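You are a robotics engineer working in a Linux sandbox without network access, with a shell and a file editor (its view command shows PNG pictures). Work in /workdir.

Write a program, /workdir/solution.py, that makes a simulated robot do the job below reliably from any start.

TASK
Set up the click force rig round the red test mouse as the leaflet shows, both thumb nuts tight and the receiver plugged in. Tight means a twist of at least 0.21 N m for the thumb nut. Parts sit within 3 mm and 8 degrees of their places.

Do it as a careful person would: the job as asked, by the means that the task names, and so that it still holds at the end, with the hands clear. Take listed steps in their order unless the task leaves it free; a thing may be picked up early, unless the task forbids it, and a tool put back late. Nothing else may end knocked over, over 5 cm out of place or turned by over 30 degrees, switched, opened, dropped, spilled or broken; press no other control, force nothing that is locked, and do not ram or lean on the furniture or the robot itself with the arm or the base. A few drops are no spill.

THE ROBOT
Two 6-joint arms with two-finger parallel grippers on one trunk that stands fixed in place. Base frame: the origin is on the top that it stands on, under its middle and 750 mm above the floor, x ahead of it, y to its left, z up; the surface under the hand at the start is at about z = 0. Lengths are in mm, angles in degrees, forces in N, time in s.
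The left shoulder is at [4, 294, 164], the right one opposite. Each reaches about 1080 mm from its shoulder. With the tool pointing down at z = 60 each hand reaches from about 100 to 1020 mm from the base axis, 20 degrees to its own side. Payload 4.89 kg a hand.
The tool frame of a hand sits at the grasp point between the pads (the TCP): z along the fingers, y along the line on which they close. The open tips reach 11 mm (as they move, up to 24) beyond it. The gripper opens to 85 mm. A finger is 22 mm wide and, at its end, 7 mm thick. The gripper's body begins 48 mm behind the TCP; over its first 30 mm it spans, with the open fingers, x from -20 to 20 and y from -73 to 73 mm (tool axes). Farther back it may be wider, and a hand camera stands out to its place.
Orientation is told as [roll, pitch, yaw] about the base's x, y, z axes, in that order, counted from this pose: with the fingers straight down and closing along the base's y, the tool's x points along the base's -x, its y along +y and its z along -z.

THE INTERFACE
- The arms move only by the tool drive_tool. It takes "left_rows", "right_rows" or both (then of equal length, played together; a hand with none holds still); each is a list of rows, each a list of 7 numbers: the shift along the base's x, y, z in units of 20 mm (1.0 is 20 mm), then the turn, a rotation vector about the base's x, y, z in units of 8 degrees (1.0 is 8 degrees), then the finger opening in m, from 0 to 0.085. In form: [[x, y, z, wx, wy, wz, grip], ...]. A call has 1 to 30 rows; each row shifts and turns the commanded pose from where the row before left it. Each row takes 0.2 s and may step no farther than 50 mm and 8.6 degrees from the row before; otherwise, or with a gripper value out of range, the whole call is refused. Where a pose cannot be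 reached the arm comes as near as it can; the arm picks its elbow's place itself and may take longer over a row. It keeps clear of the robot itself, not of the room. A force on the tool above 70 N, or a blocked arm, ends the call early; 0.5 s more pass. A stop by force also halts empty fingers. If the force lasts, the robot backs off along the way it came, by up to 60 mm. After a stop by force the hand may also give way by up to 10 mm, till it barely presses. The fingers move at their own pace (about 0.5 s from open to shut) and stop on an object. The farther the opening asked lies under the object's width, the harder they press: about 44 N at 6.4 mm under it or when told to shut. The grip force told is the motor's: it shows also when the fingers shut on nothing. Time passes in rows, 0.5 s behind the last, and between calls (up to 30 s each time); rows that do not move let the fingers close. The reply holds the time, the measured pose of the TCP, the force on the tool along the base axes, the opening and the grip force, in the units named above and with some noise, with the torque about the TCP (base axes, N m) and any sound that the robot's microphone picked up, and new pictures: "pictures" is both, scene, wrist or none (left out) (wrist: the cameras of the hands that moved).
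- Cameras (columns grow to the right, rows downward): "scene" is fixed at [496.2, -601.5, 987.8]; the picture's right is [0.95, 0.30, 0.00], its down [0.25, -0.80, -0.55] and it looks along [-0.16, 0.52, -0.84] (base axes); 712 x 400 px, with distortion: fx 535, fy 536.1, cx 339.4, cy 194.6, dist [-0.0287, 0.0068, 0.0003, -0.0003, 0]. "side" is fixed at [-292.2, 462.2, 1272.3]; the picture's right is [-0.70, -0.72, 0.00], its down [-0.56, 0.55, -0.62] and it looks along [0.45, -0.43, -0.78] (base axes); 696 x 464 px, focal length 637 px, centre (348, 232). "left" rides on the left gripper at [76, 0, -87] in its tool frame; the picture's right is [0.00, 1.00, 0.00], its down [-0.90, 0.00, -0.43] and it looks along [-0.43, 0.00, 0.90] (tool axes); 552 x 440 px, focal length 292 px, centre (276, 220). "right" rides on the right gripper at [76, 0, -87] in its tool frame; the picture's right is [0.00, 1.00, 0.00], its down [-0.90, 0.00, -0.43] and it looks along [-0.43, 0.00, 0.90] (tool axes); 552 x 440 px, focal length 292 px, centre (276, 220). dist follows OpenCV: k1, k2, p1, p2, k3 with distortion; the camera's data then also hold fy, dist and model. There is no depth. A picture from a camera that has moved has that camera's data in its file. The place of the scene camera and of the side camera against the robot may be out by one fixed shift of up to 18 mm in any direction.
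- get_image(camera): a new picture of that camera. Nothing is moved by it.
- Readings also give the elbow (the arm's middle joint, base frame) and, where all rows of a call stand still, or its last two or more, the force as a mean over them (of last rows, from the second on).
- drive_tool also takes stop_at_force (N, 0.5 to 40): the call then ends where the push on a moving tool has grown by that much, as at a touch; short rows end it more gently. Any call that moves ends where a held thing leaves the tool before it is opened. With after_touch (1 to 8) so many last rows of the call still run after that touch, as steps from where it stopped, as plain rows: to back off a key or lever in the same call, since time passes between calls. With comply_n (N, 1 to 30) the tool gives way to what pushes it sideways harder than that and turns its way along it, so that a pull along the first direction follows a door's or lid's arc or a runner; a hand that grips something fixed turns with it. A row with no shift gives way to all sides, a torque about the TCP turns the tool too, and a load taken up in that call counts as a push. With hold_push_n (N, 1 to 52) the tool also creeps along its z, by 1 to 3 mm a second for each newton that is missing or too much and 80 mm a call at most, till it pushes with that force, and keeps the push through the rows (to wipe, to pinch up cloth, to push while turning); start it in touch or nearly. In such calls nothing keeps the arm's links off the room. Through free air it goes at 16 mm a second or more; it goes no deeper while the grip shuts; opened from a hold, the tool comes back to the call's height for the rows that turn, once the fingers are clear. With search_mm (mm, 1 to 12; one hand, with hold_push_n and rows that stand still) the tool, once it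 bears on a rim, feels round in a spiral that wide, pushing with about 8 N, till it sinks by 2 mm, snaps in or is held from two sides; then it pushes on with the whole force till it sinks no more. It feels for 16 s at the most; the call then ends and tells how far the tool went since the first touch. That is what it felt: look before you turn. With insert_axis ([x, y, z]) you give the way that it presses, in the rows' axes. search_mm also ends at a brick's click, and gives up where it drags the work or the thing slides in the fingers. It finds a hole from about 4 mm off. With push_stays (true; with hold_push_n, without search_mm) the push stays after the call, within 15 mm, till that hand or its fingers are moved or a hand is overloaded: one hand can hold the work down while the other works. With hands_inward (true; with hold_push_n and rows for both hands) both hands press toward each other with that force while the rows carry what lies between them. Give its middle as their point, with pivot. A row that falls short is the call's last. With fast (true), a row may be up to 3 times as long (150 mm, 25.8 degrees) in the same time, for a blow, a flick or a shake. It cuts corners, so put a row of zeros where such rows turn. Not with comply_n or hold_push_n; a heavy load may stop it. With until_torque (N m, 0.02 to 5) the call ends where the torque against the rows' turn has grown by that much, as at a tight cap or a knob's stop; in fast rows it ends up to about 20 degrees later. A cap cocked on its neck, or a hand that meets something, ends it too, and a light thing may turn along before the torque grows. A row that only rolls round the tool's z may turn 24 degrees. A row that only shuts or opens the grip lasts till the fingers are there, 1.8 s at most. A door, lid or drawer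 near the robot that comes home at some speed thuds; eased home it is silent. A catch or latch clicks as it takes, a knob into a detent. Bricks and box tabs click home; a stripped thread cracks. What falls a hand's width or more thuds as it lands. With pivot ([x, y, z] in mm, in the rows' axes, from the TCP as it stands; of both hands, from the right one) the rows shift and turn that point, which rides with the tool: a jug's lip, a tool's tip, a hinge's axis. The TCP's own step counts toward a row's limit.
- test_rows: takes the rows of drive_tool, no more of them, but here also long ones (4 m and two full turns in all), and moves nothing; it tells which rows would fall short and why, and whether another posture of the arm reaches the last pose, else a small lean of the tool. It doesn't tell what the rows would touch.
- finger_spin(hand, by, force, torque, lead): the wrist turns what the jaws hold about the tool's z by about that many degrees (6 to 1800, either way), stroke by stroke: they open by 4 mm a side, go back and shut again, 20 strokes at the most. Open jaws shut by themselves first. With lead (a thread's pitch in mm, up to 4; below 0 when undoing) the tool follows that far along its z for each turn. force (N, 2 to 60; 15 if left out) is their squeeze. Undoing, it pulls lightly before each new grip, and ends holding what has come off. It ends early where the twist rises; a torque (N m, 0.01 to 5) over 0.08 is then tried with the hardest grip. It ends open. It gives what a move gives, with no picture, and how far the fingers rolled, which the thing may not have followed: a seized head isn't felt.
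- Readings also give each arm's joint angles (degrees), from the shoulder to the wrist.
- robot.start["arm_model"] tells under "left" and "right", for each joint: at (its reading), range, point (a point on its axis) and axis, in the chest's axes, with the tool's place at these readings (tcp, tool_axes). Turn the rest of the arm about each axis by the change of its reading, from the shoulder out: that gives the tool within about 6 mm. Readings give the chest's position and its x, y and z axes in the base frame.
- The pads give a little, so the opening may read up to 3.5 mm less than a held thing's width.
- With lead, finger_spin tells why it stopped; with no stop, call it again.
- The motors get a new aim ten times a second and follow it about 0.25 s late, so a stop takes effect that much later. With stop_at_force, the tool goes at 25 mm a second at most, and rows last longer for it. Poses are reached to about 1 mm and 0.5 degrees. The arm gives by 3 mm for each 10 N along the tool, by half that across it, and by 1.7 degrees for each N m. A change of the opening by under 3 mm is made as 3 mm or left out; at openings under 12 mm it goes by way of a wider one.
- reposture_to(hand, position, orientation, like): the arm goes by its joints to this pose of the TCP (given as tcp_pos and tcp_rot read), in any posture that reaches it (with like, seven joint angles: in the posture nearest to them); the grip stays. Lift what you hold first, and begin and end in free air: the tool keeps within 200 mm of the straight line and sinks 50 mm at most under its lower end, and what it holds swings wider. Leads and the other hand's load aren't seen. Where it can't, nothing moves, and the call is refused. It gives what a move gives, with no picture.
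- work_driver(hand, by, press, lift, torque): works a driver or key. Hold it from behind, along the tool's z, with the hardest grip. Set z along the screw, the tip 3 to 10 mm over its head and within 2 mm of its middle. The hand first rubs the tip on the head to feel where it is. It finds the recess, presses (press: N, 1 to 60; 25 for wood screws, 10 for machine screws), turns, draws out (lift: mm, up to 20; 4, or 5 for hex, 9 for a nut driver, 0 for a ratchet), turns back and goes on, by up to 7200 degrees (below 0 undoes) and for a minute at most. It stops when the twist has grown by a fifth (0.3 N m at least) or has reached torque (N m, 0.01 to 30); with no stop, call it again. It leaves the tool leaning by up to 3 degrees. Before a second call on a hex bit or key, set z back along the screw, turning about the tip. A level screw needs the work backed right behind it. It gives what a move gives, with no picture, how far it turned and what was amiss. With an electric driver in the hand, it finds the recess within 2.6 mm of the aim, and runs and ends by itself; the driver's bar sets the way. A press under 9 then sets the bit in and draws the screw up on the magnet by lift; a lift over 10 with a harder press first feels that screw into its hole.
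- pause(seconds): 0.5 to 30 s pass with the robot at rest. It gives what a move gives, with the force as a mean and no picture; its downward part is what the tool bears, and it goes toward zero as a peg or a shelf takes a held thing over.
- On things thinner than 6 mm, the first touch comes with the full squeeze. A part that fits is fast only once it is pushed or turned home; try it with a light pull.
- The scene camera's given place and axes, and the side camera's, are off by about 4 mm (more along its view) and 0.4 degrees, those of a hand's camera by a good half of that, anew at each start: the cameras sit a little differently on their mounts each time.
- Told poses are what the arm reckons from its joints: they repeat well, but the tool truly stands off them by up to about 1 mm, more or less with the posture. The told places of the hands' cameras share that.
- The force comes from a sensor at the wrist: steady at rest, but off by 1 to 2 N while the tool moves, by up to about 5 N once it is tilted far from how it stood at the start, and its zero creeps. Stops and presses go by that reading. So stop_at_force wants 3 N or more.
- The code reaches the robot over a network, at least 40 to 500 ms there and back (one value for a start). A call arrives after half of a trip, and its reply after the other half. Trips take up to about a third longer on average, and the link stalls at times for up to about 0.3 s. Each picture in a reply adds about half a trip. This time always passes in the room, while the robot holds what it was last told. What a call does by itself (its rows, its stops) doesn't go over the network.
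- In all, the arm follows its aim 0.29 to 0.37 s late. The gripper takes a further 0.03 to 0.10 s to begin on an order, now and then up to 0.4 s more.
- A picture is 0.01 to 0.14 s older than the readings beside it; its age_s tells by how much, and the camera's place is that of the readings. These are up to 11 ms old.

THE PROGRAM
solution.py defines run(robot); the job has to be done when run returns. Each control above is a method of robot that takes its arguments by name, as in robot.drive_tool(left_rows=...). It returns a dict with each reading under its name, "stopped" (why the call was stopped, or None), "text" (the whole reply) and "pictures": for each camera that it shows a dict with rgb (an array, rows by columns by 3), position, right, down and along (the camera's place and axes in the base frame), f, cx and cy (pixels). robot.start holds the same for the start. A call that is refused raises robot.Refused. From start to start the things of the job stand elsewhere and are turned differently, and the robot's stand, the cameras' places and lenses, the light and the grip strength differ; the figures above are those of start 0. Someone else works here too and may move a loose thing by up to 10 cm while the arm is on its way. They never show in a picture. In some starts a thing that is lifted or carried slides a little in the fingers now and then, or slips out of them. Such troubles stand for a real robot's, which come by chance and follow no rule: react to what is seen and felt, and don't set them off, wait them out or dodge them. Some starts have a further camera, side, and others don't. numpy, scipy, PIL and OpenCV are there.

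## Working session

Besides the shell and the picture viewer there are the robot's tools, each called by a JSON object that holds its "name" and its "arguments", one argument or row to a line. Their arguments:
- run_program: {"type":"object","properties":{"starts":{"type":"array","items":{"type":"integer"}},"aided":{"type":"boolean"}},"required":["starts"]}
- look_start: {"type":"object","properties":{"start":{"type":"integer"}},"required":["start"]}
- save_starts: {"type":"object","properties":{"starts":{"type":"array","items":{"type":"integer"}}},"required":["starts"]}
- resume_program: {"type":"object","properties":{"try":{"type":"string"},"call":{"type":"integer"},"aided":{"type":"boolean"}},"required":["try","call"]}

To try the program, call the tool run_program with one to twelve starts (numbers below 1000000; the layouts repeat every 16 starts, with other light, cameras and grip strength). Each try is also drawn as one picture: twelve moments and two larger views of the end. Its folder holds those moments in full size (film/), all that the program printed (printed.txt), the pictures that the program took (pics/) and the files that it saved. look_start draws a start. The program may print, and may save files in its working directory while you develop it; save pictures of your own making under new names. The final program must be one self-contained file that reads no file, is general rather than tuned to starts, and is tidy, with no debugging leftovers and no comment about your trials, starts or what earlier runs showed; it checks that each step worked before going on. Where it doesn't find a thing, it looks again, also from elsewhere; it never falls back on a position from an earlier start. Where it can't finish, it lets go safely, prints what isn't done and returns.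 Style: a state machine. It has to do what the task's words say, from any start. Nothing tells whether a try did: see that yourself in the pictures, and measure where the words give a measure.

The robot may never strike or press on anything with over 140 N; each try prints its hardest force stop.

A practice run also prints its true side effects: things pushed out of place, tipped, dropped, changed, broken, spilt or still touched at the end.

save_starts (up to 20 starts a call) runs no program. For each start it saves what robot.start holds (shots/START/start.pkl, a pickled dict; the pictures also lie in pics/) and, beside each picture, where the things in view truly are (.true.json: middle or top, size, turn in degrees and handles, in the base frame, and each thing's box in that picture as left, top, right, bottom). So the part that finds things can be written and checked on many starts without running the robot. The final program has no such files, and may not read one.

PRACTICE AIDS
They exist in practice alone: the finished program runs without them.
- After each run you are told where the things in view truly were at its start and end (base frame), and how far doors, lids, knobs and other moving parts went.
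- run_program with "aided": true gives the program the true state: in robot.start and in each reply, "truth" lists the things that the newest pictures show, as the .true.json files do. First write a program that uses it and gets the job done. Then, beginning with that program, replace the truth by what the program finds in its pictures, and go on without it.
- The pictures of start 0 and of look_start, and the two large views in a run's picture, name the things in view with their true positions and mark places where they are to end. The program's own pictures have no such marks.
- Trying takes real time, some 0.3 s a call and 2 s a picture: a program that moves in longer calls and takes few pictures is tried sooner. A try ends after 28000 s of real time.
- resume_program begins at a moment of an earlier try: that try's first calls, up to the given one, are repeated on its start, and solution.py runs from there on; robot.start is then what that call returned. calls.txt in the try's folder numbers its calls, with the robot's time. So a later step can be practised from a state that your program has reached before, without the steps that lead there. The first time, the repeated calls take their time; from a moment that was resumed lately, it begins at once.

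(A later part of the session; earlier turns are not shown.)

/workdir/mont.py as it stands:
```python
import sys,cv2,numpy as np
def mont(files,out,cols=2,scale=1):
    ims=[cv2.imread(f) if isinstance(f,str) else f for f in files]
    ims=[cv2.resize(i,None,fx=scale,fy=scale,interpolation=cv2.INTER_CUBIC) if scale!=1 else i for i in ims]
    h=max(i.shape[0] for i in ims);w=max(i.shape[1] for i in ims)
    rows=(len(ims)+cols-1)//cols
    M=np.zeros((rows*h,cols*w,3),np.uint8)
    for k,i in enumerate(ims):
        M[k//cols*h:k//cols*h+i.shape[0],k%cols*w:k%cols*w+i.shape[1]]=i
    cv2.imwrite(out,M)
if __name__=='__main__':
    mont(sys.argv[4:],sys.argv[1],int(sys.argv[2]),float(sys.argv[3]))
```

```bash
cd /workdir && cat src/60_planning.py src/65_crew.py; cat xrec.py x7.py; cat nt.sh tp.sh
```

```text
# ---------------------------------------------------------------------------- planning

NUT_TORQUE, THREAD_PITCH = 0.3, 1.25  # N m, with a margin over the 0.21 asked for; mm
BRIDGE_PLAY = 0.8  # on its posts, to each side
TIP_OFFSET = 1.1  # of a plunger from the middle of its guide, which leaves it little room to lean
NEED_FASTENING = ("receiver", "nut", "plunger")
ON_SHOW = ("mouse", "receiver", "bridge", "nut", "weight")  # in the finished rig


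@dataclass(eq=False)
class Step:
    """One part's place in the rig's frame, how far it slides down to get there, and the step whose part guides it."""
    name: str
    kind: str
    seat: np.ndarray
    depth: float
    guide: "Step" = None
    short: float = 0.0  # how far above its seat the hand's way down ends
    part: Thing = None  # set once the part has been seen in its place
    touched: bool = False  # a part may have got onto the seat
    fastened: bool = False
    failures: float = 0.0

    @property
    def delicate(self):
        return self.kind in ("plunger", "weight")

    @property
    def side(self):
        return np.sign(self.seat[1, 3])

    def leaning(self, degrees=1.0):
        """The seat of a plunger or its weight when the plunger leans down the slope of the mouse's button."""
        downhill, height = unit(X + self.side * Y), self.seat[2, 3] - BUTTON_TOP
        tip = shift(TIP_OFFSET * downhill - BRIDGE_PLAY * X - height * Z) @ self.seat
        return tip @ turn(np.cross(Z, downhill), degrees) @ shift(height * Z)


def leaflet_steps():
    steps = [Step(f"locating pin {n}", "pin", shift(*at, PLATE_TOP - 9), 9) for n, at in enumerate(PIN_HOLES, 1)]
    steps += [Step("receiver", "receiver", shift(*SOCKET, SOCKET_TOP - 11), 11),
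              Step("mouse", "mouse", shift(-2.7, 0, PLATE_TOP), 19)]
    steps += [Step(f"spacer {n}", "spacer", shift(*at, PLATE_TOP), POST_TOP - PLATE_TOP) for n, at in enumerate(POSTS, 1)]
    bridge = Step("bridge", "bridge", upright((25, 0, 54), 90), POST_TOP - 54)
    steps.append(bridge)
    steps += [Step(f"thumb nut {n}", "nut", shift(*at, 66), POST_TOP - 66, short=8.6) for n, at in enumerate(POSTS, 1)]
    guides = [bridge, bridge]
    for kind, z, depth, short in (("bush", 55, 11, 0), ("plunger", BUTTON_TOP, 35, 1.5), ("weight", 84, 25, 1.0)):
        guides = [Step(f"{kind} {n + 1}", kind, shift(*GUIDES[n], z), depth, guides[n], short) for n in range(2)]
        steps += guides
    return steps


def same_poses(kind, pose):
    """The poses that a part in this pose cannot be told from, as far as they have its y axis about level."""
    part, middle = PARTS[kind], shift(SHAPES[kind].centre)
    poses = [pose]
    if part.reversible:
        poses = [option for option in (pose, pose @ middle @ turn(Y, 180) @ inverse(middle)) if option[2, 2] > -0.3]
    if part.symmetry or abs(pose[2, 2]) > 0.999:
        return [option @ turn(Z, spin) for option in poses for spin in np.arange(0, 360, part.symmetry or 15)]
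    return [option @ turn(Z, heading(option[2]) + spin) for option in poses for spin in (0, 180)]


def by_attitude(kind, poses, costs):
    """The poses and all that look the same, with their costs, in groups that have the same side of the part up."""
    groups = {}
    for pose, cost in zip(poses, costs):
        for option in same_poses(kind, pose):
            groups.setdefault(tuple(option[2, :3].round(2)), []).append((option, cost))
    return [tuple(np.array(column) for column in zip(*group)) for group in groups.values()]


def attitude_in_hand(hold, up, lean):
    """How a part is turned in the tool frame if it is taken with this lean while this side of it is up."""
    across = unit(np.cross(up, hold.closing))
    attitude = np.eye(4)
    attitude[:3, :3] = across, hold.closing, np.cross(across, hold.closing)
    return turn(Y, -lean) @ attitude


def grip_for(kind, hold, attitude, floors):
    """The part's pose in the tool frame that keeps the pads above the floors, and how much of the hold they then cover."""
    tip, face = tip_reach(hold.width), apply(attitude, hold.face)
    corners = rectangle(11, hold.width / 2 + 7, tip)
    offsets = np.mgrid[-16:16.1:0.5, 0:1, 5:35:0.5].reshape(3, -1).T - face.mean(axis=0)
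    for up, height in floors + hold.floors:
        in_hand = apply(attitude, up)
        offsets = offsets[(corners @ in_hand).min() - offsets @ in_hand - (SHAPES[kind].points @ up).min() >= height]
    if not len(offsets):
        return None, 0.0
    x, _, z = np.moveaxis(face + offsets[:, None], -1, 0)
    held = np.clip(np.minimum(11 - np.abs(x), tip - z), 0, 1).mean(axis=1)
    best = (held - 0.002 * np.abs(x.mean(axis=1)) + 0.001 * z.mean(axis=1)).argmax()
    return shift(offsets[best]) @ attitude, held[best]


@dataclass
class Stance:
    """A pose of the tool at a part, the opening of its fingers there, and how awkward that is."""
    pose: np.ndarray
    opening: float
    cost: float


@dataclass
class Plan:
    """How to take a part and where to put it: on its seat, or on the bench to be taken anew."""
    hand: Hand
    thing: Thing
    hold: Hold
    grip: np.ndarray
    pick: Stance
    put: Stance
    seats: bool
    cost: float
    tries: int = 0


class Planner:
    """Chooses the hand, the grip and the tool's poses for one loose part."""
    LEANS = (0, 15, -15, 30, -30, 36, -35, 41, -40, 45, 50)
    HOVER, CLEARANCE = 58.0, 1.6

    def __init__(self, scene, hands, thing):
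        self.scene, self.hands, self.thing = scene, hands, thing
        self.part, self.space = PARTS[thing.kind], Space(scene, leave_out=thing)

    def arm_costs(self, hand, poses, width):
        room = np.minimum(*(self.space.arm_room(hand, raised(poses, lift), width, hand.other.parked_balls)
                            for lift in (0, self.HOVER)))
        room = np.minimum(room[0], room[1:].max(axis=0))
        for pose in hand.unreachable:
            room[np.abs((poses - pose) / (0.3, 0.3, 0.3, 25)).max(axis=(1, 2)) < 1] = -1
        roll = hand.linkage.solve(poses, width)[0][:, 5]
        change = np.minimum(np.abs(poses - hand.aim)[:, :3, :3].max(axis=(1, 2)), 0.3)
        return np.where(room > 0, 2 * np.exp(-np.abs(room) / 12), np.inf) + (roll / 200) ** 2 + change

    def stances(self, poses, width, margins, hands, extra=0.0):
        """For each hand, a stance for each of these poses; the fingers open by the first margin that has room."""
        arm_costs = {hand: self.arm_costs(hand, poses, width) + extra for hand in hands}
        costs, openings = np.full(len(poses), np.inf), np.zeros(len(poses))
        for margin in margins:
            tight, opening = 0.5 * (margins[0] - margin), min(width + 2 * margin, WIDE_OPEN)
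            open_to_question = np.isfinite(np.min(list(arm_costs.values()), axis=0)) & (costs > tight + 0.5)
            if open_to_question.any():
                room = self.space.finger_room(poses[open_to_question], width, opening)
                trial = np.full(len(poses), np.inf)
                trial[open_to_question] = np.where(room > 0.7, 12 / (1 + np.abs(room)) - 12 / 11, np.inf) + tight
                openings[trial < costs], costs = opening, np.minimum(costs, trial)
        return {hand: [Stance(*values) for values in zip(poses, openings, costs + arm_costs[hand])] for hand in hands}

    def best_stances(self, *arguments):
        best = {hand: min(stances, key=lambda stance: stance.cost) for hand, stances in self.stances(*arguments).items()}
        return {hand: stance for hand, stance in best.items() if np.isfinite(stance.cost)}

    def plan_for(self, goals, costs, clearance, seats):
        """The best way to bring the part into one of the goal poses with one grip, or None."""
        kind, options, best = self.thing.kind, [], None
        for hold, (starts, _), ends, lean in itertools.product(
                self.part.holds, by_attitude(kind, [self.thing.pose], [0.0]),
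                by_attitude(kind, goals, costs), self.LEANS):
            if max(abs(poses[0, 2, :3] @ hold.closing) for poses in (starts, ends[0])) < 0.4 and not (seats and hold.penalty):
                attitude = attitude_in_hand(hold, starts[0, 2, :3], lean)
                put_lean = heading(apply(attitude, ends[0][0, 2, :3])[::-2] * (-1, 1))
                if abs(put_lean) < 1 if seats and kind == "nut" else -46 < put_lean < 56:
                    cost = 0.07 * max(abs(lean), abs(put_lean)) + 0.03 * max(-lean, 0) + hold.penalty
                    options.append((cost, hold, attitude, starts, ends))
        for cost, hold, attitude, starts, (ends, end_costs) in sorted(options, key=lambda option: option[0]):
            lower = None
            for height in (self.CLEARANCE, 8, PLATE_TOP + 2, RACK_TOP + 2):
                grip, held = grip_for(kind, hold, attitude, ((starts[0, 2, :3], height), (ends[0, 2, :3], clearance)))
                if held < 0.22 or (best and best.cost < cost + 5 * (1 - held) + 1):
                    break
                if np.array_equal(grip, lower):
                    continue
                lower = grip
                picks = self.best_stances(starts @ inverse(grip), hold.width, (7, 4.5, 2.5), self.hands)
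                puts = picks and self.best_stances(raised(ends @ inverse(grip), max(1 - clearance, 0)), hold.width,
                                                   (5, 3.5), list(picks), end_costs)
                for hand, put in puts.items():
                    total = cost + 5 * (1 - held) + picks[hand].cost + put.cost + distance(hand.aim, picks[hand].pose) / 800
                    if best is None or total < best.cost:
                        best = Plan(hand, self.thing, hold, grip, picks[hand], put, seats, total)
        return best

    def free_spots(self):
        """A few places on the bench, far from all things and from each other, with a cost for each."""
        plate, feet = self.scene.fittings["plate"], [hand.linkage.foot + circle(150) for hand in self.hands]
        spots = apply(plate.pose, np.mgrid[-220:180:20, -380:400:20, 0:1].reshape(3, -1).T)
        spots = spots[spots[:, 0] > 110]
        room = cKDTree(np.vstack([self.space.skin, *feet])[:, :2]).query(spots[:, :2])[0] - self.thing.shape.radius
        merit = np.minimum(room, 70) - 0.08 * np.linalg.norm(spots - plate.centre, axis=1)
        chosen = []
        for index in np.argsort(-merit):
            if room[index] > 12 and len(chosen) < 8 and all(np.linalg.norm(spots[index] - spot) > 70 for spot, _ in chosen):
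                chosen.append((spots[index], (merit.max() - merit[index]) / 25))
        return chosen

    def set_down_plan(self, tilt):
        """The best way to set the part down at this tilt where it is easy to take again, if lying from its top end."""
        places = list(itertools.product(self.free_spots(), range(0, 360, 30) if tilt or self.part.symmetry else [0]))
        again = np.array([upright(spot, yaw) @ (tool_pose((25, 0, 28), 0, 45) if tilt else tool_pose((0, 0, 28)))
                          for (spot, _), yaw in places])
        costs = np.min([[stance.cost for stance in stances]
                        for stances in self.stances(again, 20.0, (7,), self.hands).values()], axis=0)
        costs += [cost for (_, cost), _ in places]
        goals = np.array([resting_pose(self.thing.kind, turn(Y, tilt), yaw, spot) for (spot, _), yaw in places])
        clearance = -3.0 if self.thing.tilt > 135 > tilt else self.CLEARANCE
        return self.plan_for(goals[np.isfinite(costs)], costs[np.isfinite(costs)] - costs.min(), clearance, False)

    def drag_plan(self, plan, seat):
        """The plan, changed to the shortest free slide over the bench after which the part can be lifted; or None."""
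        thing, there = self.thing, copy.copy(self)
        obstacles = np.vstack([self.space.skin] + [circle(FOOT_RADIUS, 6, hand.linkage.foot, 90) for hand in self.hands])
        for far, way, spin in itertools.product(range(40, 200, 20), circle(1, count=16), (0, 20, -20, 40, -40)):
            moves = np.array([upright(thing.centre + share * far * way, share * spin) @ shift(-thing.centre)
                              for share in np.linspace(0, 1, 12)])
            there.thing, tools = Thing(thing.kind, moves[-1] @ thing.pose), moves @ plan.pick.pose
            if distance(there.thing.pose, seat) + thing.shape.radius > self.scene.work_radius:
                continue
            room = least_distance(obstacles, moves @ thing.pose, thing.shape.boxes, 12)
            if room.min() > min(room[0], 8) - 0.5 and room[-1] > 11:
                stances = self.stances(tools, plan.hold.width, (5,), [plan.hand])[plan.hand]
                if all(np.isfinite(stance.cost) for stance in stances) and there.plan_to_seat(seat):
                    return replace(plan, put=stances[-1])
        return None

    def plan_to_seat(self, seat):
        return self.plan_for([seat], [0.0], self.part.sunk + self.CLEARANCE, True)

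    def plan(self, seat):
        """Straight to the seat if that can be done, else to the bench: nearer to upright, or just to a freer place."""
        plan = self.plan_to_seat(seat)
        resting = min(self.part.tilts, key=lambda tilt: abs(tilt - self.thing.tilt))
        for tilt in dict.fromkeys([90 if resting == 180 else self.part.tilts[0], resting]):
            plan = plan or self.set_down_plan(tilt)
        return self.drag_plan(plan, seat) if plan and not plan.hold.bears else plan

    def replan(self, plan, seat):
        """The plan for the grip as it is now: to the seat if one is given and has room, else to the bench; or None."""
        hand, attitude = plan.hand, (plan.put if 0 in self.part.tilts else plan.pick).pose @ plan.grip
        places = list(itertools.product(self.free_spots(), range(0, 360, 30)))
        choices = [(False, [resting_pose(self.thing.kind, attitude, yaw, spot) for (spot, _), yaw in places],
                    np.array([cost for (_, cost), _ in places]))]
        on_axis = hand.grip[2, 2] < -0.998 and np.linalg.norm(hand.grip[:2, 3]) < 2.5
        if seat is not None and (on_axis or self.thing.kind != "nut"):
            choices.insert(0, (True, same_poses(self.thing.kind, seat), 0.0))
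        for seats, goals, costs in choices:
            for put in self.best_stances(np.array(goals) @ inverse(hand.grip), plan.hold.width, (5, 3.5), [hand], costs).values():
                return replace(plan, grip=hand.grip, put=put, seats=seats, tries=plan.tries * seats,
                               pick=replace(plan.pick, pose=plan.pick.pose @ plan.grip @ inverse(hand.grip)))
        return None


# ---------------------------------------------------------------------------- both arms together

class Arms:
    """Moves the two hands about the scene without touching anything, and looks with their cameras."""

    def __init__(self, robot, scene):
        self.scene, self.hands = scene, [Hand(robot, side) for side in ("left", "right")]
        self.hands[0].other, self.hands[1].other = self.hands[::-1]

    def go(self, hand, goal):
        """Moves the hand along a clear way; returns False where there is none."""
        poses = [goal] if np.allclose(hand.aim, goal) else Space(self.scene).route(hand, goal)
        if poses:
            hand.follow(poses)
        return bool(poses)

    def rest(self, hand):
        return np.allclose(hand.aim, hand.parks[0]) or self.go(hand, hand.parks[0])

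    def rest_both(self):
        for hand in self.hands * 2:
            self.rest(hand)

    def reach(self, hand, goal, *later):
        """Like go, but first parks the other arm if it is in the way of the goal or of the later poses."""
        other = hand.other
        own, stay, *room = Space(self.scene).arm_room(hand, np.array([goal, *later]), hand.gap,
                                                      [other.balls(), *other.parked_balls]).min(axis=1)
        if own < -6:
            return False
        if stay > (0 if other.aim[2, 3] > 300 else 150) and self.go(hand, goal):
            return True
        for index in np.argsort(-np.minimum(room, 30), kind="stable"):
            if room[index] > 0:
                parked = self.go(other, other.parks[index]) or (self.rest(hand) and self.go(other, other.parks[index]))
                if parked and self.go(hand, goal):
                    return True
        return False

    def hover(self, spot, tool, turned=0.0):
        """Brings a hand into the tool pose, given from the spot, at any yaw; returns that hand, or None."""
        for hand in sorted(self.hands, key=lambda hand: np.linalg.norm(hand.aim[:3, 3] - spot)):
            for yaw in hand.linkage.easy_yaw(spot) + turned + np.array([0, 60, -60, 120, -120, 180]):
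                if self.reach(hand, upright(spot, yaw) @ tool):
                    return hand
        return None

    def look_at(self, spot, height, turned=0.0):
        """A view of the spot from above, in a list; an empty one where no hand gets there."""
        hand = self.hover(spot * (1, 1, 0), tool_pose((60, 0, height), 0, 10), turned)
        return [hand.look()] if hand else []

    def look_from(self, hand, poses):
        return [hand.look() for pose in poses if self.go(hand, pose)]

    def look_twice(self, hand):
        """Two views from near the hand's pose, which together tell depth."""
        middle, views = hand.aim, []
        for pose in (middle @ shift(0, -28, 0), middle @ shift(0, 28, 0), middle, raised(middle, 30)):
            if len(views) < 2:
                views += self.look_from(hand, [pose])
        return views

    def look_round(self, hand, attempt=0):
        """Views of the hand's half of the bench, from other places at each attempt."""
        side, swerve = hand.outward, 25 * np.sin(2.4 * attempt)
        self.rest(hand.other)
        return self.look_from(hand, [tool_pose((x - abs(swerve), side * y + swerve, 260), side * yaw + swerve, 10)
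                                     for x, y, yaw in ((330, 470, 90), (330, 260, 90), (150, 110, 0), (340, 40, 0))])

    def calibrate(self, hand):
        """Learns how the hand's camera sits, and with that the plate's pose; returns the views taken."""
        plate = self.scene.fittings["plate"]
        self.rest(hand.other)
        yaws = hand.linkage.easy_yaw(plate.centre) + np.array([-135, -45, 45, 135])
        views = self.look_from(hand, [upright(plate.pose[:3, 3], yaw) @ tool_pose((40, 0, height))
                                      for yaw, height in zip(yaws, (150, 120, 150, 120))])
        if len(views) < 2:
            raise Trouble(f"the {hand.side} hand does not get over the base plate")
        for _ in range(2):
            hand.camera.mount_error, pose, misfit = calibrated_mount(plate, views)
            plate.pose = upright(pose[:3, 3], heading(pose[:3, 0]))
            for view in views:
                view.mask_robot()
        note(self, 'calib', hand.side, len(views), hand.camera.mount_error, pose[:3, 3], round(misfit, 2))  # DEV
        return views


# ---------------------------------------------------------------------------- close looks

def rig_in(scene, views):
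    """The rig's pose as these views have it: the arm's readings are off by a little, differently in each posture."""
    plate = scene.fittings["plate"]
    landmarks = [thing for thing in scene.built if thing.kind in ("pin", "nut")]
    found = fit(plate, views, sliding(X, Y, Z) + turning(plate, Z), 1.5, scene.things, riders=landmarks)
    note(None, ' rig', found.pose[:3, 3] - plate.pose[:3, 3], rotation_between(plate.pose, found.pose)[2], found.score, found.edges)  # DEV
    if found.score < 0.2:
        raise Trouble("the base plate does not show where it was")
    return found.pose


def by_its_spigot(plunger, views, others):
    """The pose of a standing plunger, with its lean taken from where its spigot shows."""
    spigot = Thing("spigot", shift(apply(plunger.pose, COLLAR_TOP * Z) - COLLAR_TOP * Z))
    length = spigot.shape.height - COLLAR_TOP
    leans = [np.r_[way / 2, np.degrees(np.cross(Z, way)) / length] for way in (X, Y)]
    spigot.pose = fit(spigot, views, leans, 8, others).pose
    return fit(spigot, views, leans + sliding(X, Y, Z / 4), 0, others, stiffness=1.0).pose


def part_on(seat, step, scene, views):
    """The step's part as it shows on its seat, on the way down to it or keeled over on it; or None."""
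    others, best = [thing for thing in scene.things if thing is not step.part], None
    guesses = [seat] + [raised(seat, lift) for lift in np.arange(step.depth, 2, -4.5)]
    if step.delicate:
        pivot = (60 - step.seat[2, 3]) * Z
        guesses += [seat @ shift(pivot - 2 * Z) @ turn(axis, 12) @ shift(-pivot) for axis in circle(1, count=8)]
    for guess in guesses:
        thing = Thing(step.kind, guess)
        tilts = turning(thing, X, Y)
        spins = turning(thing, Z) if PARTS[step.kind].symmetry else []
        for freedoms, reach in ((tilts + sliding(Z) if step.kind == "plunger" else sliding(X, Y, Z / 2), 4),
                                (sliding(X, Y, Z) + tilts + spins, 0), (sliding(X, Y, Z) + tilts + spins, 0)):
            found = fit(thing, views, freedoms, reach, others, stiffness=2.0)
            thing.pose = found.pose
        painted = max(view.painted_share(thing, others) for view in views)
        thing.score = found.score * painted * min(1.0, found.edges / 40) - (0.0 if guess is seat else 0.1)
        if (thing.pose - seat)[2, 3] < (-6.5 if step.kind == "weight" else -4):
            thing.score = 0.0
        if best is None or thing.score > best.score:
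            best = thing
        if best.score > 0.6:
            break
    if step.kind == "plunger":
        best.pose = by_its_spigot(best, views, others)
    note(None, ' on', step.kind, best.centre - apply(seat, best.shape.centre), best.tilt, best.score)  # DEV
    return best if best.score > 0.42 else None


def sits(part, seat):
    """Whether the part is in its place. Only a weight has the play to be just outside it, so it gets a margin."""
    off = part.centre - apply(seat, part.shape.centre)
    askew = np.linalg.norm(rotation_between(seat, part.pose)) if PARTS[part.kind].symmetry else part.tilt
    return np.hypot(*off[:2]) < (2.6 if part.kind == "weight" else 3) and abs(off[2]) < 3 and askew < 8


def grip_in(hand, views):
    """The load's pose in the tool frame as the views have it; the known one unless another fits clearly better."""
    tool = views[-1].tool
    views = [view.moved_with_hand(views[-1]) for view in views]
    load = Thing(hand.load.kind, tool @ hand.grip)
    across, closing, along = tool[:3, :3].T
    slack = sliding(across, closing, along) + turning(load, across, closing, along)
    scores = {}
    for name, freedoms, reach, handicap in (("still", [], 0, 0.0), ("sunk", sliding(Z), 12, 0.12),
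                                            ("swung", sliding(Z) + turning(load, closing), 10, 0.18),
                                            ("moved", sliding(across, along) + turning(load, closing), 7, 0.22)):
        pose = fit(load, views, freedoms, reach).pose if freedoms else load.pose
        scores[name] = fit(Thing(load.kind, pose), views, slack, 0, stiffness=150).score - handicap, pose
    best = max(scores, key=lambda name: scores[name][0])
    note(None, ' held', best, np.array([score for score, _ in scores.values()]), (inverse(tool) @ scores[best][1] - hand.grip)[:3, 3], rotation_between(load.pose, scores[best][1]) @ closing)  # DEV
    return hand.grip if best == "still" else inverse(tool) @ scores[best][1]



import pickle,time,traceback
np.set_printoptions(suppress=True,linewidth=200,precision=2)
LOG=[]
class Rec:
    def __init__(s,r):
        s.r=r;s.start=r.start;s.Refused=r.Refused;s.n=0;s.pics=0;s.keep('start',{},r.start)
    def keep(s,name,kw,d):
        e=dict(d);e['pictures']={c:{k:v for k,v in p.items() if k!='rgb'} for c,p in d.get('pictures',{}).items()};LOG.append((name,kw,e))
    def __getattr__(s,name):
        def call(**kw):
            d=getattr(s.r,name)(**kw);s.n+=1;s.keep(name,kw,d);return d
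        return call
def dump(job):
    return dict(fittings=[(t.kind,t.pose.copy(),t.score) for t in job.scene.fittings.values() if t],loose=[(t.kind,t.pose.copy(),t.score) for t in job.scene.loose],built=[(t.kind,t.pose.copy(),t.score) for t in job.scene.built],
                cams={h.side:(h.camera.mount_error,list(h.camera.offsets[:12]),list(h.camera.tints)) for h in job.arms.hands},hands={h.side:(h.aim,h.pose,h.gap,h.load and h.load.kind,h.grip) for h in job.arms.hands})
NOTES=open('notes.txt','w');SNAP={};GRIPS={}
def said(hand):
    t=hand.reply['text'];return ' '.join(l for l in t.split('\n') if not l.startswith(('left','right','clock','chest'))).replace('; the commanded pose is now the measured one','')[:300]
JOB=[]
def note(job,*a):
    job=JOB[0]
    if a[0] in(' grip',' held'):GRIPS[job.robot.n]=(job.hand.load.kind,job.hand.grip.copy(),a[0])
    if a[0]=='choose':SNAP[job.robot.n]=dict(dump(job),done=[s.part is not None for s in job.steps])
    print(job.robot.n,*([job.step.name] if a[0]=='approach' else []),*[round(float(x),2) if isinstance(x,(float,np.floating)) else x for x in a],file=NOTES,flush=True)
def restore(job,D):
    job.scene.fittings={k:Thing(k,p,s) for k,p,s in D['fittings']};job.scene.loose=[Thing(*t) for t in D['loose']];job.scene.built=[Thing(*t) for t in D['built']]
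    for h in job.arms.hands:h.camera=Camera(*D['cams'][h.side]);h.opening=h.gap
    for s,t in zip([s for s,d in zip(job.steps,D['done']) if d],job.scene.built):s.part=t;s.fastened=s.touched=True
RESUME=None
def run(robot):
    if RESUME and 'arm_model' not in robot.start:robot.start['arm_model']=pickle.load(open('/workdir/shots/0/start.pkl','rb'))['arm_model']
    job=Job(Rec(robot));t=time.time();JOB.append(job)
    try:
        if RESUME:
            restore(job,pickle.load(open(f'/workdir/runs/{RESUME[0]}/snap.pkl','rb'))[RESUME[1]]);job.survey=job.choose;job.surveyed=True;job.last_seen=job.scene.fittings['plate'].centre
        job.run()
    except Exception:traceback.print_exc()
    print(job.robot.n,'calls','real',round(time.time()-t),'cpu',round(time.process_time()))
    pickle.dump(dump(job),open('scene.pkl','wb'));pickle.dump(LOG,open('log.pkl','wb'));pickle.dump(GRIPS,open('grips.pkl','wb'));pickle.dump(SNAP,open('snap.pkl','wb'))
def tr(job):
    P=np.round(job.scene.fittings['plate'].pose[:3,3]/10)*10;T={}
    for e in [x[2] for x in LOG if x[0]=='get_image'][-3:]:
        for t in e['truth']:
            if 'mouse' in t['name']:T['m']='%d %d/%d'%(*(np.array(t['centre'])-P)[:2],t['yaw'])
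            if t['centre'][2]>62 and 'nut' not in t['name']:
                own=(t['centre'][1]-P[1])*job.step.seat[1,3]>0;k=t['name'].split()[-1][0]
                if own or k=='w':T[k if own else 'W']='%d %d %d/%d'%(*(np.array(t['centre'])-P),t['tilt'])
    return ' '.join(k+':'+T[k] for k in 'bwWm' if k in T)
verify0,inspect0,balance0=Job.verify,Job.inspect,Job.balance;RNG=np.random.default_rng();sits0=sits;LAST={};FORCE=set();CY=[0];SAB=set()
def sits(part,seat):
    if part.kind=='weight':
        LAST[int(seat[1,3]<JOB[0].scene.fittings['plate'].pose[1,3])+1]=(part.centre-apply(seat,part.shape.centre)).round(1),np.degrees(part.pose[:2,2]).round()
        if JOB[0].step in FORCE:return False
    return sits0(part,seat)
def verify(self):
    st=self.step;LAST.clear();nxt=verify0(self)
    if st.kind=='weight' and LAST:note(0,' RES','later' if st in FORCE else 'fresh',st.name[-1],*LAST[int(st.name[-1])],tr(self))
    FORCE.discard(st);return nxt
def balance(self):
    if self.step not in SAB:return balance0(self)
    SAB.clear();note(0,' RES sabotage');a=RNG.uniform(170,280)*self.step.side
    self.hand.settle(tool_for(self.hand,shift(apply(turn(Z,a),(7,0,1)))@self.rig@self.step.seat@turn(apply(turn(Z,a),Y),7)));return self.release
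def inspect(self):
    self.robot.pause(seconds=20);LAST.clear();nxt=inspect0(self);note(0,' RES inspect',nxt.__name__,*[LAST[k][0] for k in sorted(LAST)],tr(self))
    if nxt!=self.finish or CY[0]>=3:return nxt
    CY[0]+=1
    for s in self.steps:s.failures=0
    st=self.steps[-1-RNG.integers(2)];self.reopen(st);FORCE.add(st)
    if CY[0]==3:SAB.add(st)
    return self.choose
Job.verify,Job.inspect,Job.balance=verify,inspect,balance
# nt.sh run from to
awk -v a=$2 -v b=$3 '$1>=a && $1<=b' /workdir/runs/$1/notes.txt | grep -v -E "^[0-9]+ (choose|grasp|carry|align|insert|release|tighten|verify)$" | sed 's/  */ /g; s/\[ /[/g; s/ \]/]/g' | cut -c1-${4:-230}
python top.py $1 $2 $3 | sed -E 's/mous -[23] -?[01] 30 .-(89|90|91)//; s/bush/b/g; s/plun/p/g; s/weig/w/g; s/\| p [^|]*//g; s/\| w -?[0-9]+ -?[0-9]+ (1[0-9][0-9]|[67][0-9]) [^|]*//' | uniq -f1
```

```bash
cd /workdir && cat w9.py && cat dev.py && cat x8.py && cat w8.py && ls runs | tail -20
```

```text
exec(open('dev.py').read())
f=lambda v:' '.join('%5.2f'%x for x in v)
for d in sys.argv[1:]:
    d=d[5:];L,C=run_of(d);S=pickle.load(open(f'runs/{d}/snap.pkl','rb'));out=d[9:].ljust(3)
    for l in open(f'runs/{d}/notes.txt'):
        w=l.split()
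        if len(w)>1 and w[1]=='rig':
            n=int(w[0]);idx=[i for i in range(n-2,n+1) if L[i][0]=='get_image'][-2:];sc=scene_at(d,max(k for k in S if k<n));P=sc.fittings['plate']
            if not 9<=len(sc.built)<=12:continue
            vs=[full_view(L,i,C) for i in idx];sc.loose=[];br=[t for t in sc.built if t.kind=='bridge'][0]
            for v in vs:v.clear[v.silhouette([Thing('weight',v.tool@shift(0,0,15))],margin=3)]=0
            rig=rig_in(sc,vs);b=Thing('bridge',rig@inverse(P.pose)@br.pose);g=fit(b,vs,sliding(X,Y)+turning(b,Z),1.2,[t for t in sc.things if t is not br])
            if len(sc.built)==9 and '|' in out:continue
            out+=' |%d%s'%(len(sc.built),vs[0].side[0])+f((g.pose-b.pose)[:2,3])
    print(out)
import pickle,re,glob,collections,time,sys,json
for _f in sorted(glob.glob('/workdir/src/*.py')):exec(compile(open(_f).read(),_f,'exec'))
from mont import mont
np.set_printoptions(suppress=True,linewidth=200,precision=2)
_S0=pickle.load(open('/workdir/shots/0/start.pkl','rb'))
LK={s:Linkage(_S0['arm_model'][s],_S0['chest position']) for s in ('left','right')}
def pose_of(d,side):
    P=shift(d[side+'_tcp_pos']);P[:3,:3]=Rotation.from_euler('xyz',d[side+'_tcp_rot'],degrees=True).as_matrix()@np.diag([-1.,1,-1]);return P
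FH=Camera
def views_of(path,H=None):
    H=H or {'left':Camera(),'right':Camera()};out=[]
    for d in pickle.load(open(path,'rb')):
        for c,p in d['pictures'].items():
            balls=[b[0] for s in LK for n,b in LK[s].solve(pose_of(d,s)[None],d[s+'_finger_gap'])[1].items() if s!=c or n not in('hand','wrist')]
            v=View(p,H[c],d[c+'_tcp_pos'],d[c+'_finger_gap'],np.vstack(balls));v.side=c;v.d=d;out.append(v)
    return out
def bgr(v):
    im=v.image-6;return np.ascontiguousarray(np.clip(im*120/np.median(im[:250]),0,255).astype(np.uint8)[:,:,::-1])
def overlay(v,things,others=(),crop=None,s=4,size=None):
    im=bgr(v);im[v.clear==0]=im[v.clear==0]*np.array([1,1,.8])+np.array([0,0,40])
    if crop is None:x0,y0,w,h=0,0,552,440
    else:
        c=v.project(crop[0]);r=int(crop[1]*v.scale(crop[0]));x0,y0,w,h=int(c[0])-r,int(c[1])-r,2*r,2*r
        if size:s=size/w
    M=np.array([[s,0,(-x0+.5)*s-.5],[0,s,(-y0+.5)*s-.5]],float);im=cv2.warpAffine(im,M,(int(round(w*s)),int(round(h*s))),flags=cv2.INTER_CUBIC)
    for t in things:
        if t.kind=='mast':continue
        o=Outline(t,v,[x for x in others if x is not t])
        for p in o.pixels@M[:,:2].T+M[:,2]:cv2.circle(im,(int(p[0]*16),int(p[1]*16)),12,(0,255,0),-1,cv2.LINE_AA,4)
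    im=np.ascontiguousarray(im[::-1,::-1])
    if crop is None:
        for t in things:
            p=v.project(t.centre)@M[:,:2].T+M[:,2]
            if np.abs(p).max()<3000:cv2.putText(im,'%s %.2f'%(t.kind[:4],t.score),(int(im.shape[1]-p[0])+8,int(im.shape[0]-p[1])-8),0,.4,(0,255,255))
    return im
def fitdims(kind,build,p0,items,free,iters=(4,3,2,1.5,1,1),prior=0.3):
    """items: list of (Thing,[views],others)"""
    p=np.array(p0,float);sk=Piece.skin;Piece.skin=lambda s:s.points
    for tol in iters:
        SHAPES[kind]=build(p);data=[];sc=[]
        for th,vs,oth in items:
            f=fit(th,vs,free(th),tol if tol>1 else 0,oth);th.pose=f.pose;sc.append(f.score);D=[]
            for v in vs:
                o=Outline(th,v,oth)
                if len(o.points)<8:continue
                off,st=o.scan(3*tol);pull=st*np.exp(-.5*(off/tol)**2);e=o.pixels+o.normals*off[np.arange(len(pull)),pull.argmax(1),None]
                D.append((v,o,e,pull.max(1)))
            data.append(D)
        def res(q):
            SHAPES[kind]=build(q);R=[]
            for (th,vs,oth),D in zip(items,data):
                r=[];J=[]
                for v,o,e,w in D:
                    n=Outline(th,v,oth);d,j=cKDTree(np.c_[n.pixels,n.normals*3]).query(np.c_[o.pixels,o.normals*3])
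                    r.append(((e-n.pixels[j])*n.normals[j]).sum(1)*w);J.append(o.slopes(np.array(free(th)),th.centre)*w[:,None])
                if not r:continue
                r=np.concatenate(r);J=np.vstack(J);R.append(r-J@np.linalg.lstsq(J,r,rcond=1e-3)[0])
            return np.concatenate(R)
        r0=res(p);Jm=np.array([np.clip((res(p+.1*e)-res(p-.1*e))/.2,-6,6) for e in np.eye(len(p))]).T
        p=p-np.linalg.solve(Jm.T@Jm+prior*10*np.eye(len(p)),Jm.T@r0)
    SHAPES[kind]=build(p);Piece.skin=sk;print(kind,p.round(2).tolist(),'score',np.mean(sc).round(2),'rms',r0.std().round(3));return p
KIND={'locating pin':'pin','red test mouse':'mouse','guide bridge':'bridge','spacer':'spacer','guide bush':'bush','plunger':'plunger','ring weight':'weight','thumb nut':'nut','red receiver':'receiver'}
def truths(views):
    out=[]
    for v in views:
        for t in v.d.get('truth',[]):
            if not any(o['name']==t['name'] and np.linalg.norm(np.subtract(o['centre'],t['centre']))<4 for o in out):out.append(t)
    return out
def load_log(d):
    L=pickle.load(open(d+'/log.pkl','rb'));fs=collections.defaultdict(list)
    for f in sorted(glob.glob(d+'/pics/*.png'),key=lambda f:int(f.split('/')[-1].split('_')[0])):fs[f.split('_')[-1][:-4]].append(f)
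    for n,kw,e in L:
        for c,p in e['pictures'].items():p['file']=fs[c].pop(0)
    return L
def with_rgb(e):
    e=dict(e);e['pictures']={c:dict(p,rgb=cv2.imread(p['file'])[:,:,::-1].copy()) for c,p in e['pictures'].items()};return e
class End(BaseException):pass
class Replay:
    class Refused(Exception):pass
    def __init__(s,d,stop=None):s.L=load_log(d);s.start=with_rgb(s.L[0][2]);s.n=0;s.stop=stop
    def __getattr__(s,name):
        def call(**kw):
            s.n+=1
            if s.n>=len(s.L) or s.L[s.n][0]!=name or s.n==s.stop:raise End(s.n)
            return with_rgb(s.L[s.n][2])
        return call
def tail(e):return e['text'].split('chest axes')[-1].split('\n',1)[-1] if '\n' in e['text'].split('chest axes')[-1] else ''
def show_log(L,a=0,b=None):
    for i,(n,kw,e) in list(enumerate(L))[a:b]:
        side=kw.get('hand') or kw.get('camera') or ('left' if 'left_rows' in kw else 'right');r=kw.get(side+'_rows')
        print(i,n[:6],side[0],'' if r is None else (len(r),(np.sum(r,0)[:3]*20).round(1).tolist(),round(r[-1][6]*1000,1)),{k:v for k,v in kw.items() if 'rows' not in k and k not in('hand','camera')} or '',*[e.get(side+k,'') for k in ('_tcp_pos','_tcp_rot','_force','_finger_gap','_finger_force')],e.get('stopped') or '',tail(e)[:400])
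class Fake:
    start=_S0
def job_of(d):
    D=pickle.load(open(d+'/scene.pkl','rb'));job=Job(Fake())
    job.scene.fittings={k:Thing(k,p,s) for k,p,s in D['fittings']};job.scene.loose=[Thing(*t) for t in D['loose']];job.scene.built=[Thing(*t) for t in D['built']]
    for h in job.arms.hands:h.aim,h.pose,h.gap=D['hands'][h.side][:3];h.camera=Camera(*D['cams'][h.side])
    return job
def lean_of(T):return round(np.degrees(np.arctan2(T[2,0],-T[2,2])))
def yaw_of(T):return round(heading(T[:3,1])-90)
def topview(job,c,r=130,size=400,tools=()):
    im=np.full((size,size,3),200,np.uint8);k=size/2/r
    def px(P):return np.c_[size/2-(P[:,1]-c[1])*k,size/2-(P[:,0]-c[0])*k].astype(np.int32)
    for t in job.scene.things:
        for p in t.shape.pieces:cv2.polylines(im,[cv2.convexHull(px(apply(t.pose,p.points)))],True,(0,0,0))
        cv2.putText(im,t.kind[:3],tuple(px(t.centre[None])[0].tolist()),0,.4,(200,0,0))
    for T,g in tools:
        for b in hand_boxes(g):cv2.polylines(im,[cv2.convexHull(px(apply(T,box_corners(*b))))],True,(0,0,255))
    return im
def view_at(L,i,cams):
    n,kw,e=L[i];c=kw['camera'];d=[x[2] for x in L[:i] if 'left_tcp_pos' in x[2]][-1]
    v=View(with_rgb(e)['pictures'][c],Camera(*[np.array(x).tolist() if k else x for k,x in enumerate(cams[c])]),d[c+'_tcp_pos'],d[c+'_finger_gap']);v.side=c;return v
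def crop(v,c,r,size=300,things=()):return overlay(v,things,things,(np.array(c,float),r),size=size)
def run_of(d):
    d='/workdir/runs/'+d;return load_log(d),pickle.load(open(d+'/scene.pkl','rb'))['cams']
def note(*a):pass
def said(h):return ''
def full_view(L,i,cams):
    n,kw,e=L[i];c=kw['camera'];d=[x[2] for x in L[:i] if 'left_tcp_pos' in x[2]][-1]
    balls=[b[0] for s in LK for n,b in LK[s].solve(pose_of(d,s)[None],d[s+'_finger_gap'])[1].items() if s!=c or n not in('hand','wrist')]
    v=View(with_rgb(e)['pictures'][c],Camera(*[np.array(x).tolist() if k else x for k,x in enumerate(cams[c])]),d[c+'_tcp_pos'],d[c+'_finger_gap'],np.vstack(balls+[MAST_POLE]));v.side=c;v.d=e;v.i=i;return v
def survey_views(d,n=46):
    L,C=run_of(d);return [full_view(L,i,C) for i in [i for i in range(min(len(L),n+1)) if L[i][0]=='get_image'][:18]],L
def scene_at(d,n=None):
    D=pickle.load(open(f'/workdir/runs/{d}/snap.pkl','rb'))[n] if n else pickle.load(open(f'/workdir/runs/{d}/scene.pkl','rb'));sc=Scene()
    sc.fittings={k:Thing(k,p,s) for k,p,s in D['fittings']};sc.loose=[Thing(*t) for t in D['loose']];sc.built=[Thing(*t) for t in D['built']];return sc
def layout(n):
    D=pickle.load(open(f'/workdir/scenes/{n}.pkl','rb'));job=Job(Fake())
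    job.scene.fittings={k:Thing(k,p,s) for k,p,s in D['fittings']};job.scene.loose=[Thing(*t) for t in D['loose']]
    for h in job.arms.hands:h.aim=h.pose=h.parks[0]
    return job
def peek(job,tag):
    h=job.hand;P=job.scene.fittings['plate'].pose;h.set_fingers(85);idx=[]
    for az in (-28,28):
        if job.arms.reach(h,P@upright((25,0,0),az)@tool_pose((-75,0,90),0,-20)):h.look();idx.append(job.robot.n)
    note(0,' PEEK',tag,*idx)
verify0,take0=Job.verify,Job.take_off;sits0=sits;FORCE=set();CY=[0];choose0=Job.choose;FIRST=[1]
def sits(part,seat):
    return JOB[0].step not in FORCE if part.kind=='weight' else sits0(part,seat)
def choose(self):
    if FIRST:FIRST.pop();peek(self,'start')
    for st in self.steps[::-1]:
        if st in FORCE:
            if st is not self.steps[-1]:peek(self,'off2')
            self.reopen(st);self.step=st;return self.verify
    if LASTOFF:LASTOFF.pop();peek(self,'off1')
    return choose0(self)
LASTOFF=[]
def verify(self):
    st=self.step;nxt=verify0(self)
    if st in FORCE and len(FORCE)==1:LASTOFF.append(1)
    FORCE.discard(st)
    if st.part and st.name!='plunger 1':
        peek(self,st.name.replace(' ',''))
        if st.kind=='weight':
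            for _ in range(2):self.robot.pause(seconds=30)
            peek(self,'wait')
    return nxt
def inspect(self):
    CY[0]+=1
    if CY[0]>=2:return self.finish
    for s in self.steps:s.failures=0
    FORCE.update(self.steps[-2:]);return self.choose
Job.verify,Job.inspect,Job.choose=verify,inspect,choose
exec(open('dev.py').read())
CONTRAST['tip']=(-.8,0,0)
SHAPES['tip']=Shape([lathed('tip',[(0,1),(1.5,2.3),(3,3),(6,3)])])
d=sys.argv[1];L,C=run_of(d);sc=scene_at(d);P=sc.fittings['plate'].pose;ims=[];st=leaflet_steps();sc.loose=[]
sc.built=[Thing(s.kind,P@shift(-.8*X*(s.kind=='bridge'))@s.seat) for s in st if s.kind not in('weight','plunger','bush')]
f=lambda v:' '.join('%4.1f'%x for x in v)
for l in open(f'runs/{d}/notes.txt'):
    w=l.split()
    if w[1]=='PEEK' and len(w)>4:
        vs=[full_view(L,int(i),C) for i in w[3:]];rig=rig_in(sc,vs);out='%-8s %s'%(w[2],vs[0].side[0])
        oth=[Thing(t.kind,rig@inverse(P)@t.pose) for t in sc.built];M=[t for t in oth if t.kind=='mouse'][0];oth.remove(M)
        m=fit(M,vs,sliding(X,Y)+turning(M,Z),1.5,oth);out+=' m '+f(apply(m.pose-M.pose,(28,0,26))[:2])
        for k in (0,1):
            seat=rig@st[13+k].seat;t=Thing('tip',seat);t.pose=fit(t,vs,sliding(X-.3*Z,Y-.3*Z*(1-2*k)),3,oth).pose
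            b=Thing('bush',rig@st[11+k].seat);b.pose=fit(b,vs,sliding(X,Y,Z/3),2,oth,within=(apply(b.pose,(0,0,11)),12)).pose
            has=any('weight' in x['name'] and 80<x['centre'][2]<100 and (x['centre'][1]-P[1,3])*(1-2*k)>0 for x in vs[0].d['truth'])
            q=part_on(rig@st[(15 if has else 13)+k].seat,st[(15 if has else 13)+k],sc,vs)
            out+=' | t '+f((t.pose-seat)[:2,3])+' b '+f((b.pose-seat)[:2,3])
            out+=(' w ' if has else ' p ')+(f(apply(q.pose,(0,0,9 if has else 53))-apply(seat,(0,0,53)))+' /'+f(np.degrees(q.pose[:2,2])) if q else 'none')
            ims+=[crop(v,apply(seat,(0,0,2)),8,110,[t]) for v in vs]
        print(out)
mont(ims,'o.png',12)
017_start11
017_start12
017_start2
017_start3
018_start1
018_start13
018_start14
018_start15
018_start5
018_start6
018_start7
018_start9
019_start17
019_start18
019_start20
019_start21
019_start23
019_start24
019_start38
020_start20
```

```bash
cd /workdir && export OMP_NUM_THREADS=1 && python w9.py runs/019_start* ; for r in 019_start17 019_start20 019_start23; do echo $r; grep -n -E "approach|guide| back" runs/$r/notes.txt | sed -n '/bridge/,/weight 2/p' | sed 's/  */ /g' | cut -c1-140 | head -24; done
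```

```text
17  |9l-0.94  0.06 |10l-0.73 -0.16 |10l-0.95 -0.18 |11l-0.64 -0.06 |11l-0.56 -0.11 |12l-0.76  0.04 |12l-0.75 -0.41
18  |9r-1.01 -0.54 |10r-0.29 -0.21 |10r-0.57 -0.53 |11r-0.57 -0.59 |11r-0.60 -0.55 |12r-0.67 -0.54 |12r-0.55 -0.50
20  |9l-0.73  0.40 |10l-1.01  0.45 |10l-0.98  0.21 |11l-0.68  0.35 |11l-0.62  0.35 |12l-0.83  0.57 |12l-0.72  1.45
21  |9r-1.12 -0.23 |10r-1.10  0.54 |10r-0.93  0.04 |11r-0.65  0.09 |11r-0.51  0.03 |12r-0.55  0.10 |12r-0.53  0.02
23  |9r-1.09  0.37 |10l-0.93  0.46 |10l-1.53 -0.03 |11l-0.79  0.36 |11l-0.83  0.45 |12l-0.70  0.34 |12l-0.76 -0.22
24  |9l-0.64 -0.28 |10r-0.77 -0.63 |10r-0.21 -0.47 |11r-0.68 -0.40 |11r-0.68 -0.38 |11r-0.49 -0.43 |12r-0.50 -0.49 |12r-0.46 -0.49
38  |9r-0.85  0.32 |10r-0.55  0.28 |10r-0.84  0.42 |11r-0.65  0.31 |11r-0.58  0.40 |12r-0.67  0.30 |12r-0.60  0.21
019_start17
162:236 bridge approach
171:249 bridge approach
186:275 back [-1.33 -0.35 -0.78] [ 4.1 -1. -2. ] 
192:281 thumb nut 1 approach
215:308 thumb nut 2 approach
238:333 bush 1 approach
249:346 guide [-0.48 -0.36 -0.89] [-0.22 -0.41 -0.83] 0.85 132
259:356 bush 2 approach
270:369 guide [-0.93 -0.03 -0.1 ] [-0.47 -0.03 -0.09] 0.8 129
280:380 plunger 1 approach
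291:394 guide [ 0.32 -0.39 -0.24] [ 0.53 -0.4 -0.24] 0.96 124
306:427 plunger 2 approach
337:466 plunger 2 approach
348:480 guide [-0.91 -0.3 0.38] [-0.79 -0.21 0.38] 0.92 124
363:510 weight 1 approach
374:527 guide [-0.52 1.44 -0.66] [ 0.73 -0.32 -0.62] 0.71 99
414:601 weight 1 approach
425:616 guide [0.69 1.6 0.26] [-1.25 1.62 0.29] 0.73 103
441:638 weight 2 approach
019_start20
162:246 bridge approach
177:265 back [-1.15 0.24 0.19] [ 0. -0.6 -1. ] stopped in row 5 (left hand): the force on the tool changed by as much as was asked; the comm
183:271 thumb nut 1 approach
206:297 thumb nut 2 approach
229:321 bush 1 approach
240:333 guide [-0.58 0.12 -0.79] [-0.21 0.16 -0.83] 0.87 137
250:344 bush 2 approach
261:356 guide [-0.83 0.37 -0.36] [-0.86 0.37 -0.36] 0.82 132
271:367 plunger 1 approach
282:379 guide [0.04 0.73 0.04] [0.15 0.58 0.05] 0.96 129
297:407 plunger 2 approach
308:420 guide [-0.63 0.03 -0.02] [-0.5 0.22 -0.02] 0.96 128
323:453 weight 1 approach
334:465 guide [ 2.38 0.89 -0.7 ] [-1.14 0.68 -0.61] 0.82 106
350:488 weight 2 approach
019_start23
162:237 bridge approach
177:257 back [-0.84 0.18 -0.05] [ 3.3 0.4 -1.6] head pan, tilt: [-4.3, 64.3]
183:263 thumb nut 1 approach
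196:284 thumb nut 1 approach
219:310 thumb nut 2 approach
243:340 bush 1 approach
254:352 guide [-0.78 0.34 0.02] [-0.66 0.38 -0.02] 0.92 142
264:362 bush 2 approach
275:375 guide [-0.83 0.41 0.09] [-0.5 0.4 0.1] 0.82 130
285:385 plunger 1 approach
296:399 guide [-0.71 0.39 0.49] [-0.63 0.37 0.49] 0.93 128
311:430 plunger 2 approach
322:443 guide [-0.41 0.57 0.18] [-0.43 0.68 0.18] 0.91 121
337:472 weight 1 approach
348:485 guide [0.93 1.59 0.49] [-1.79 0.83 0.55] 0.78 103
364:505 weight 2 approach
```

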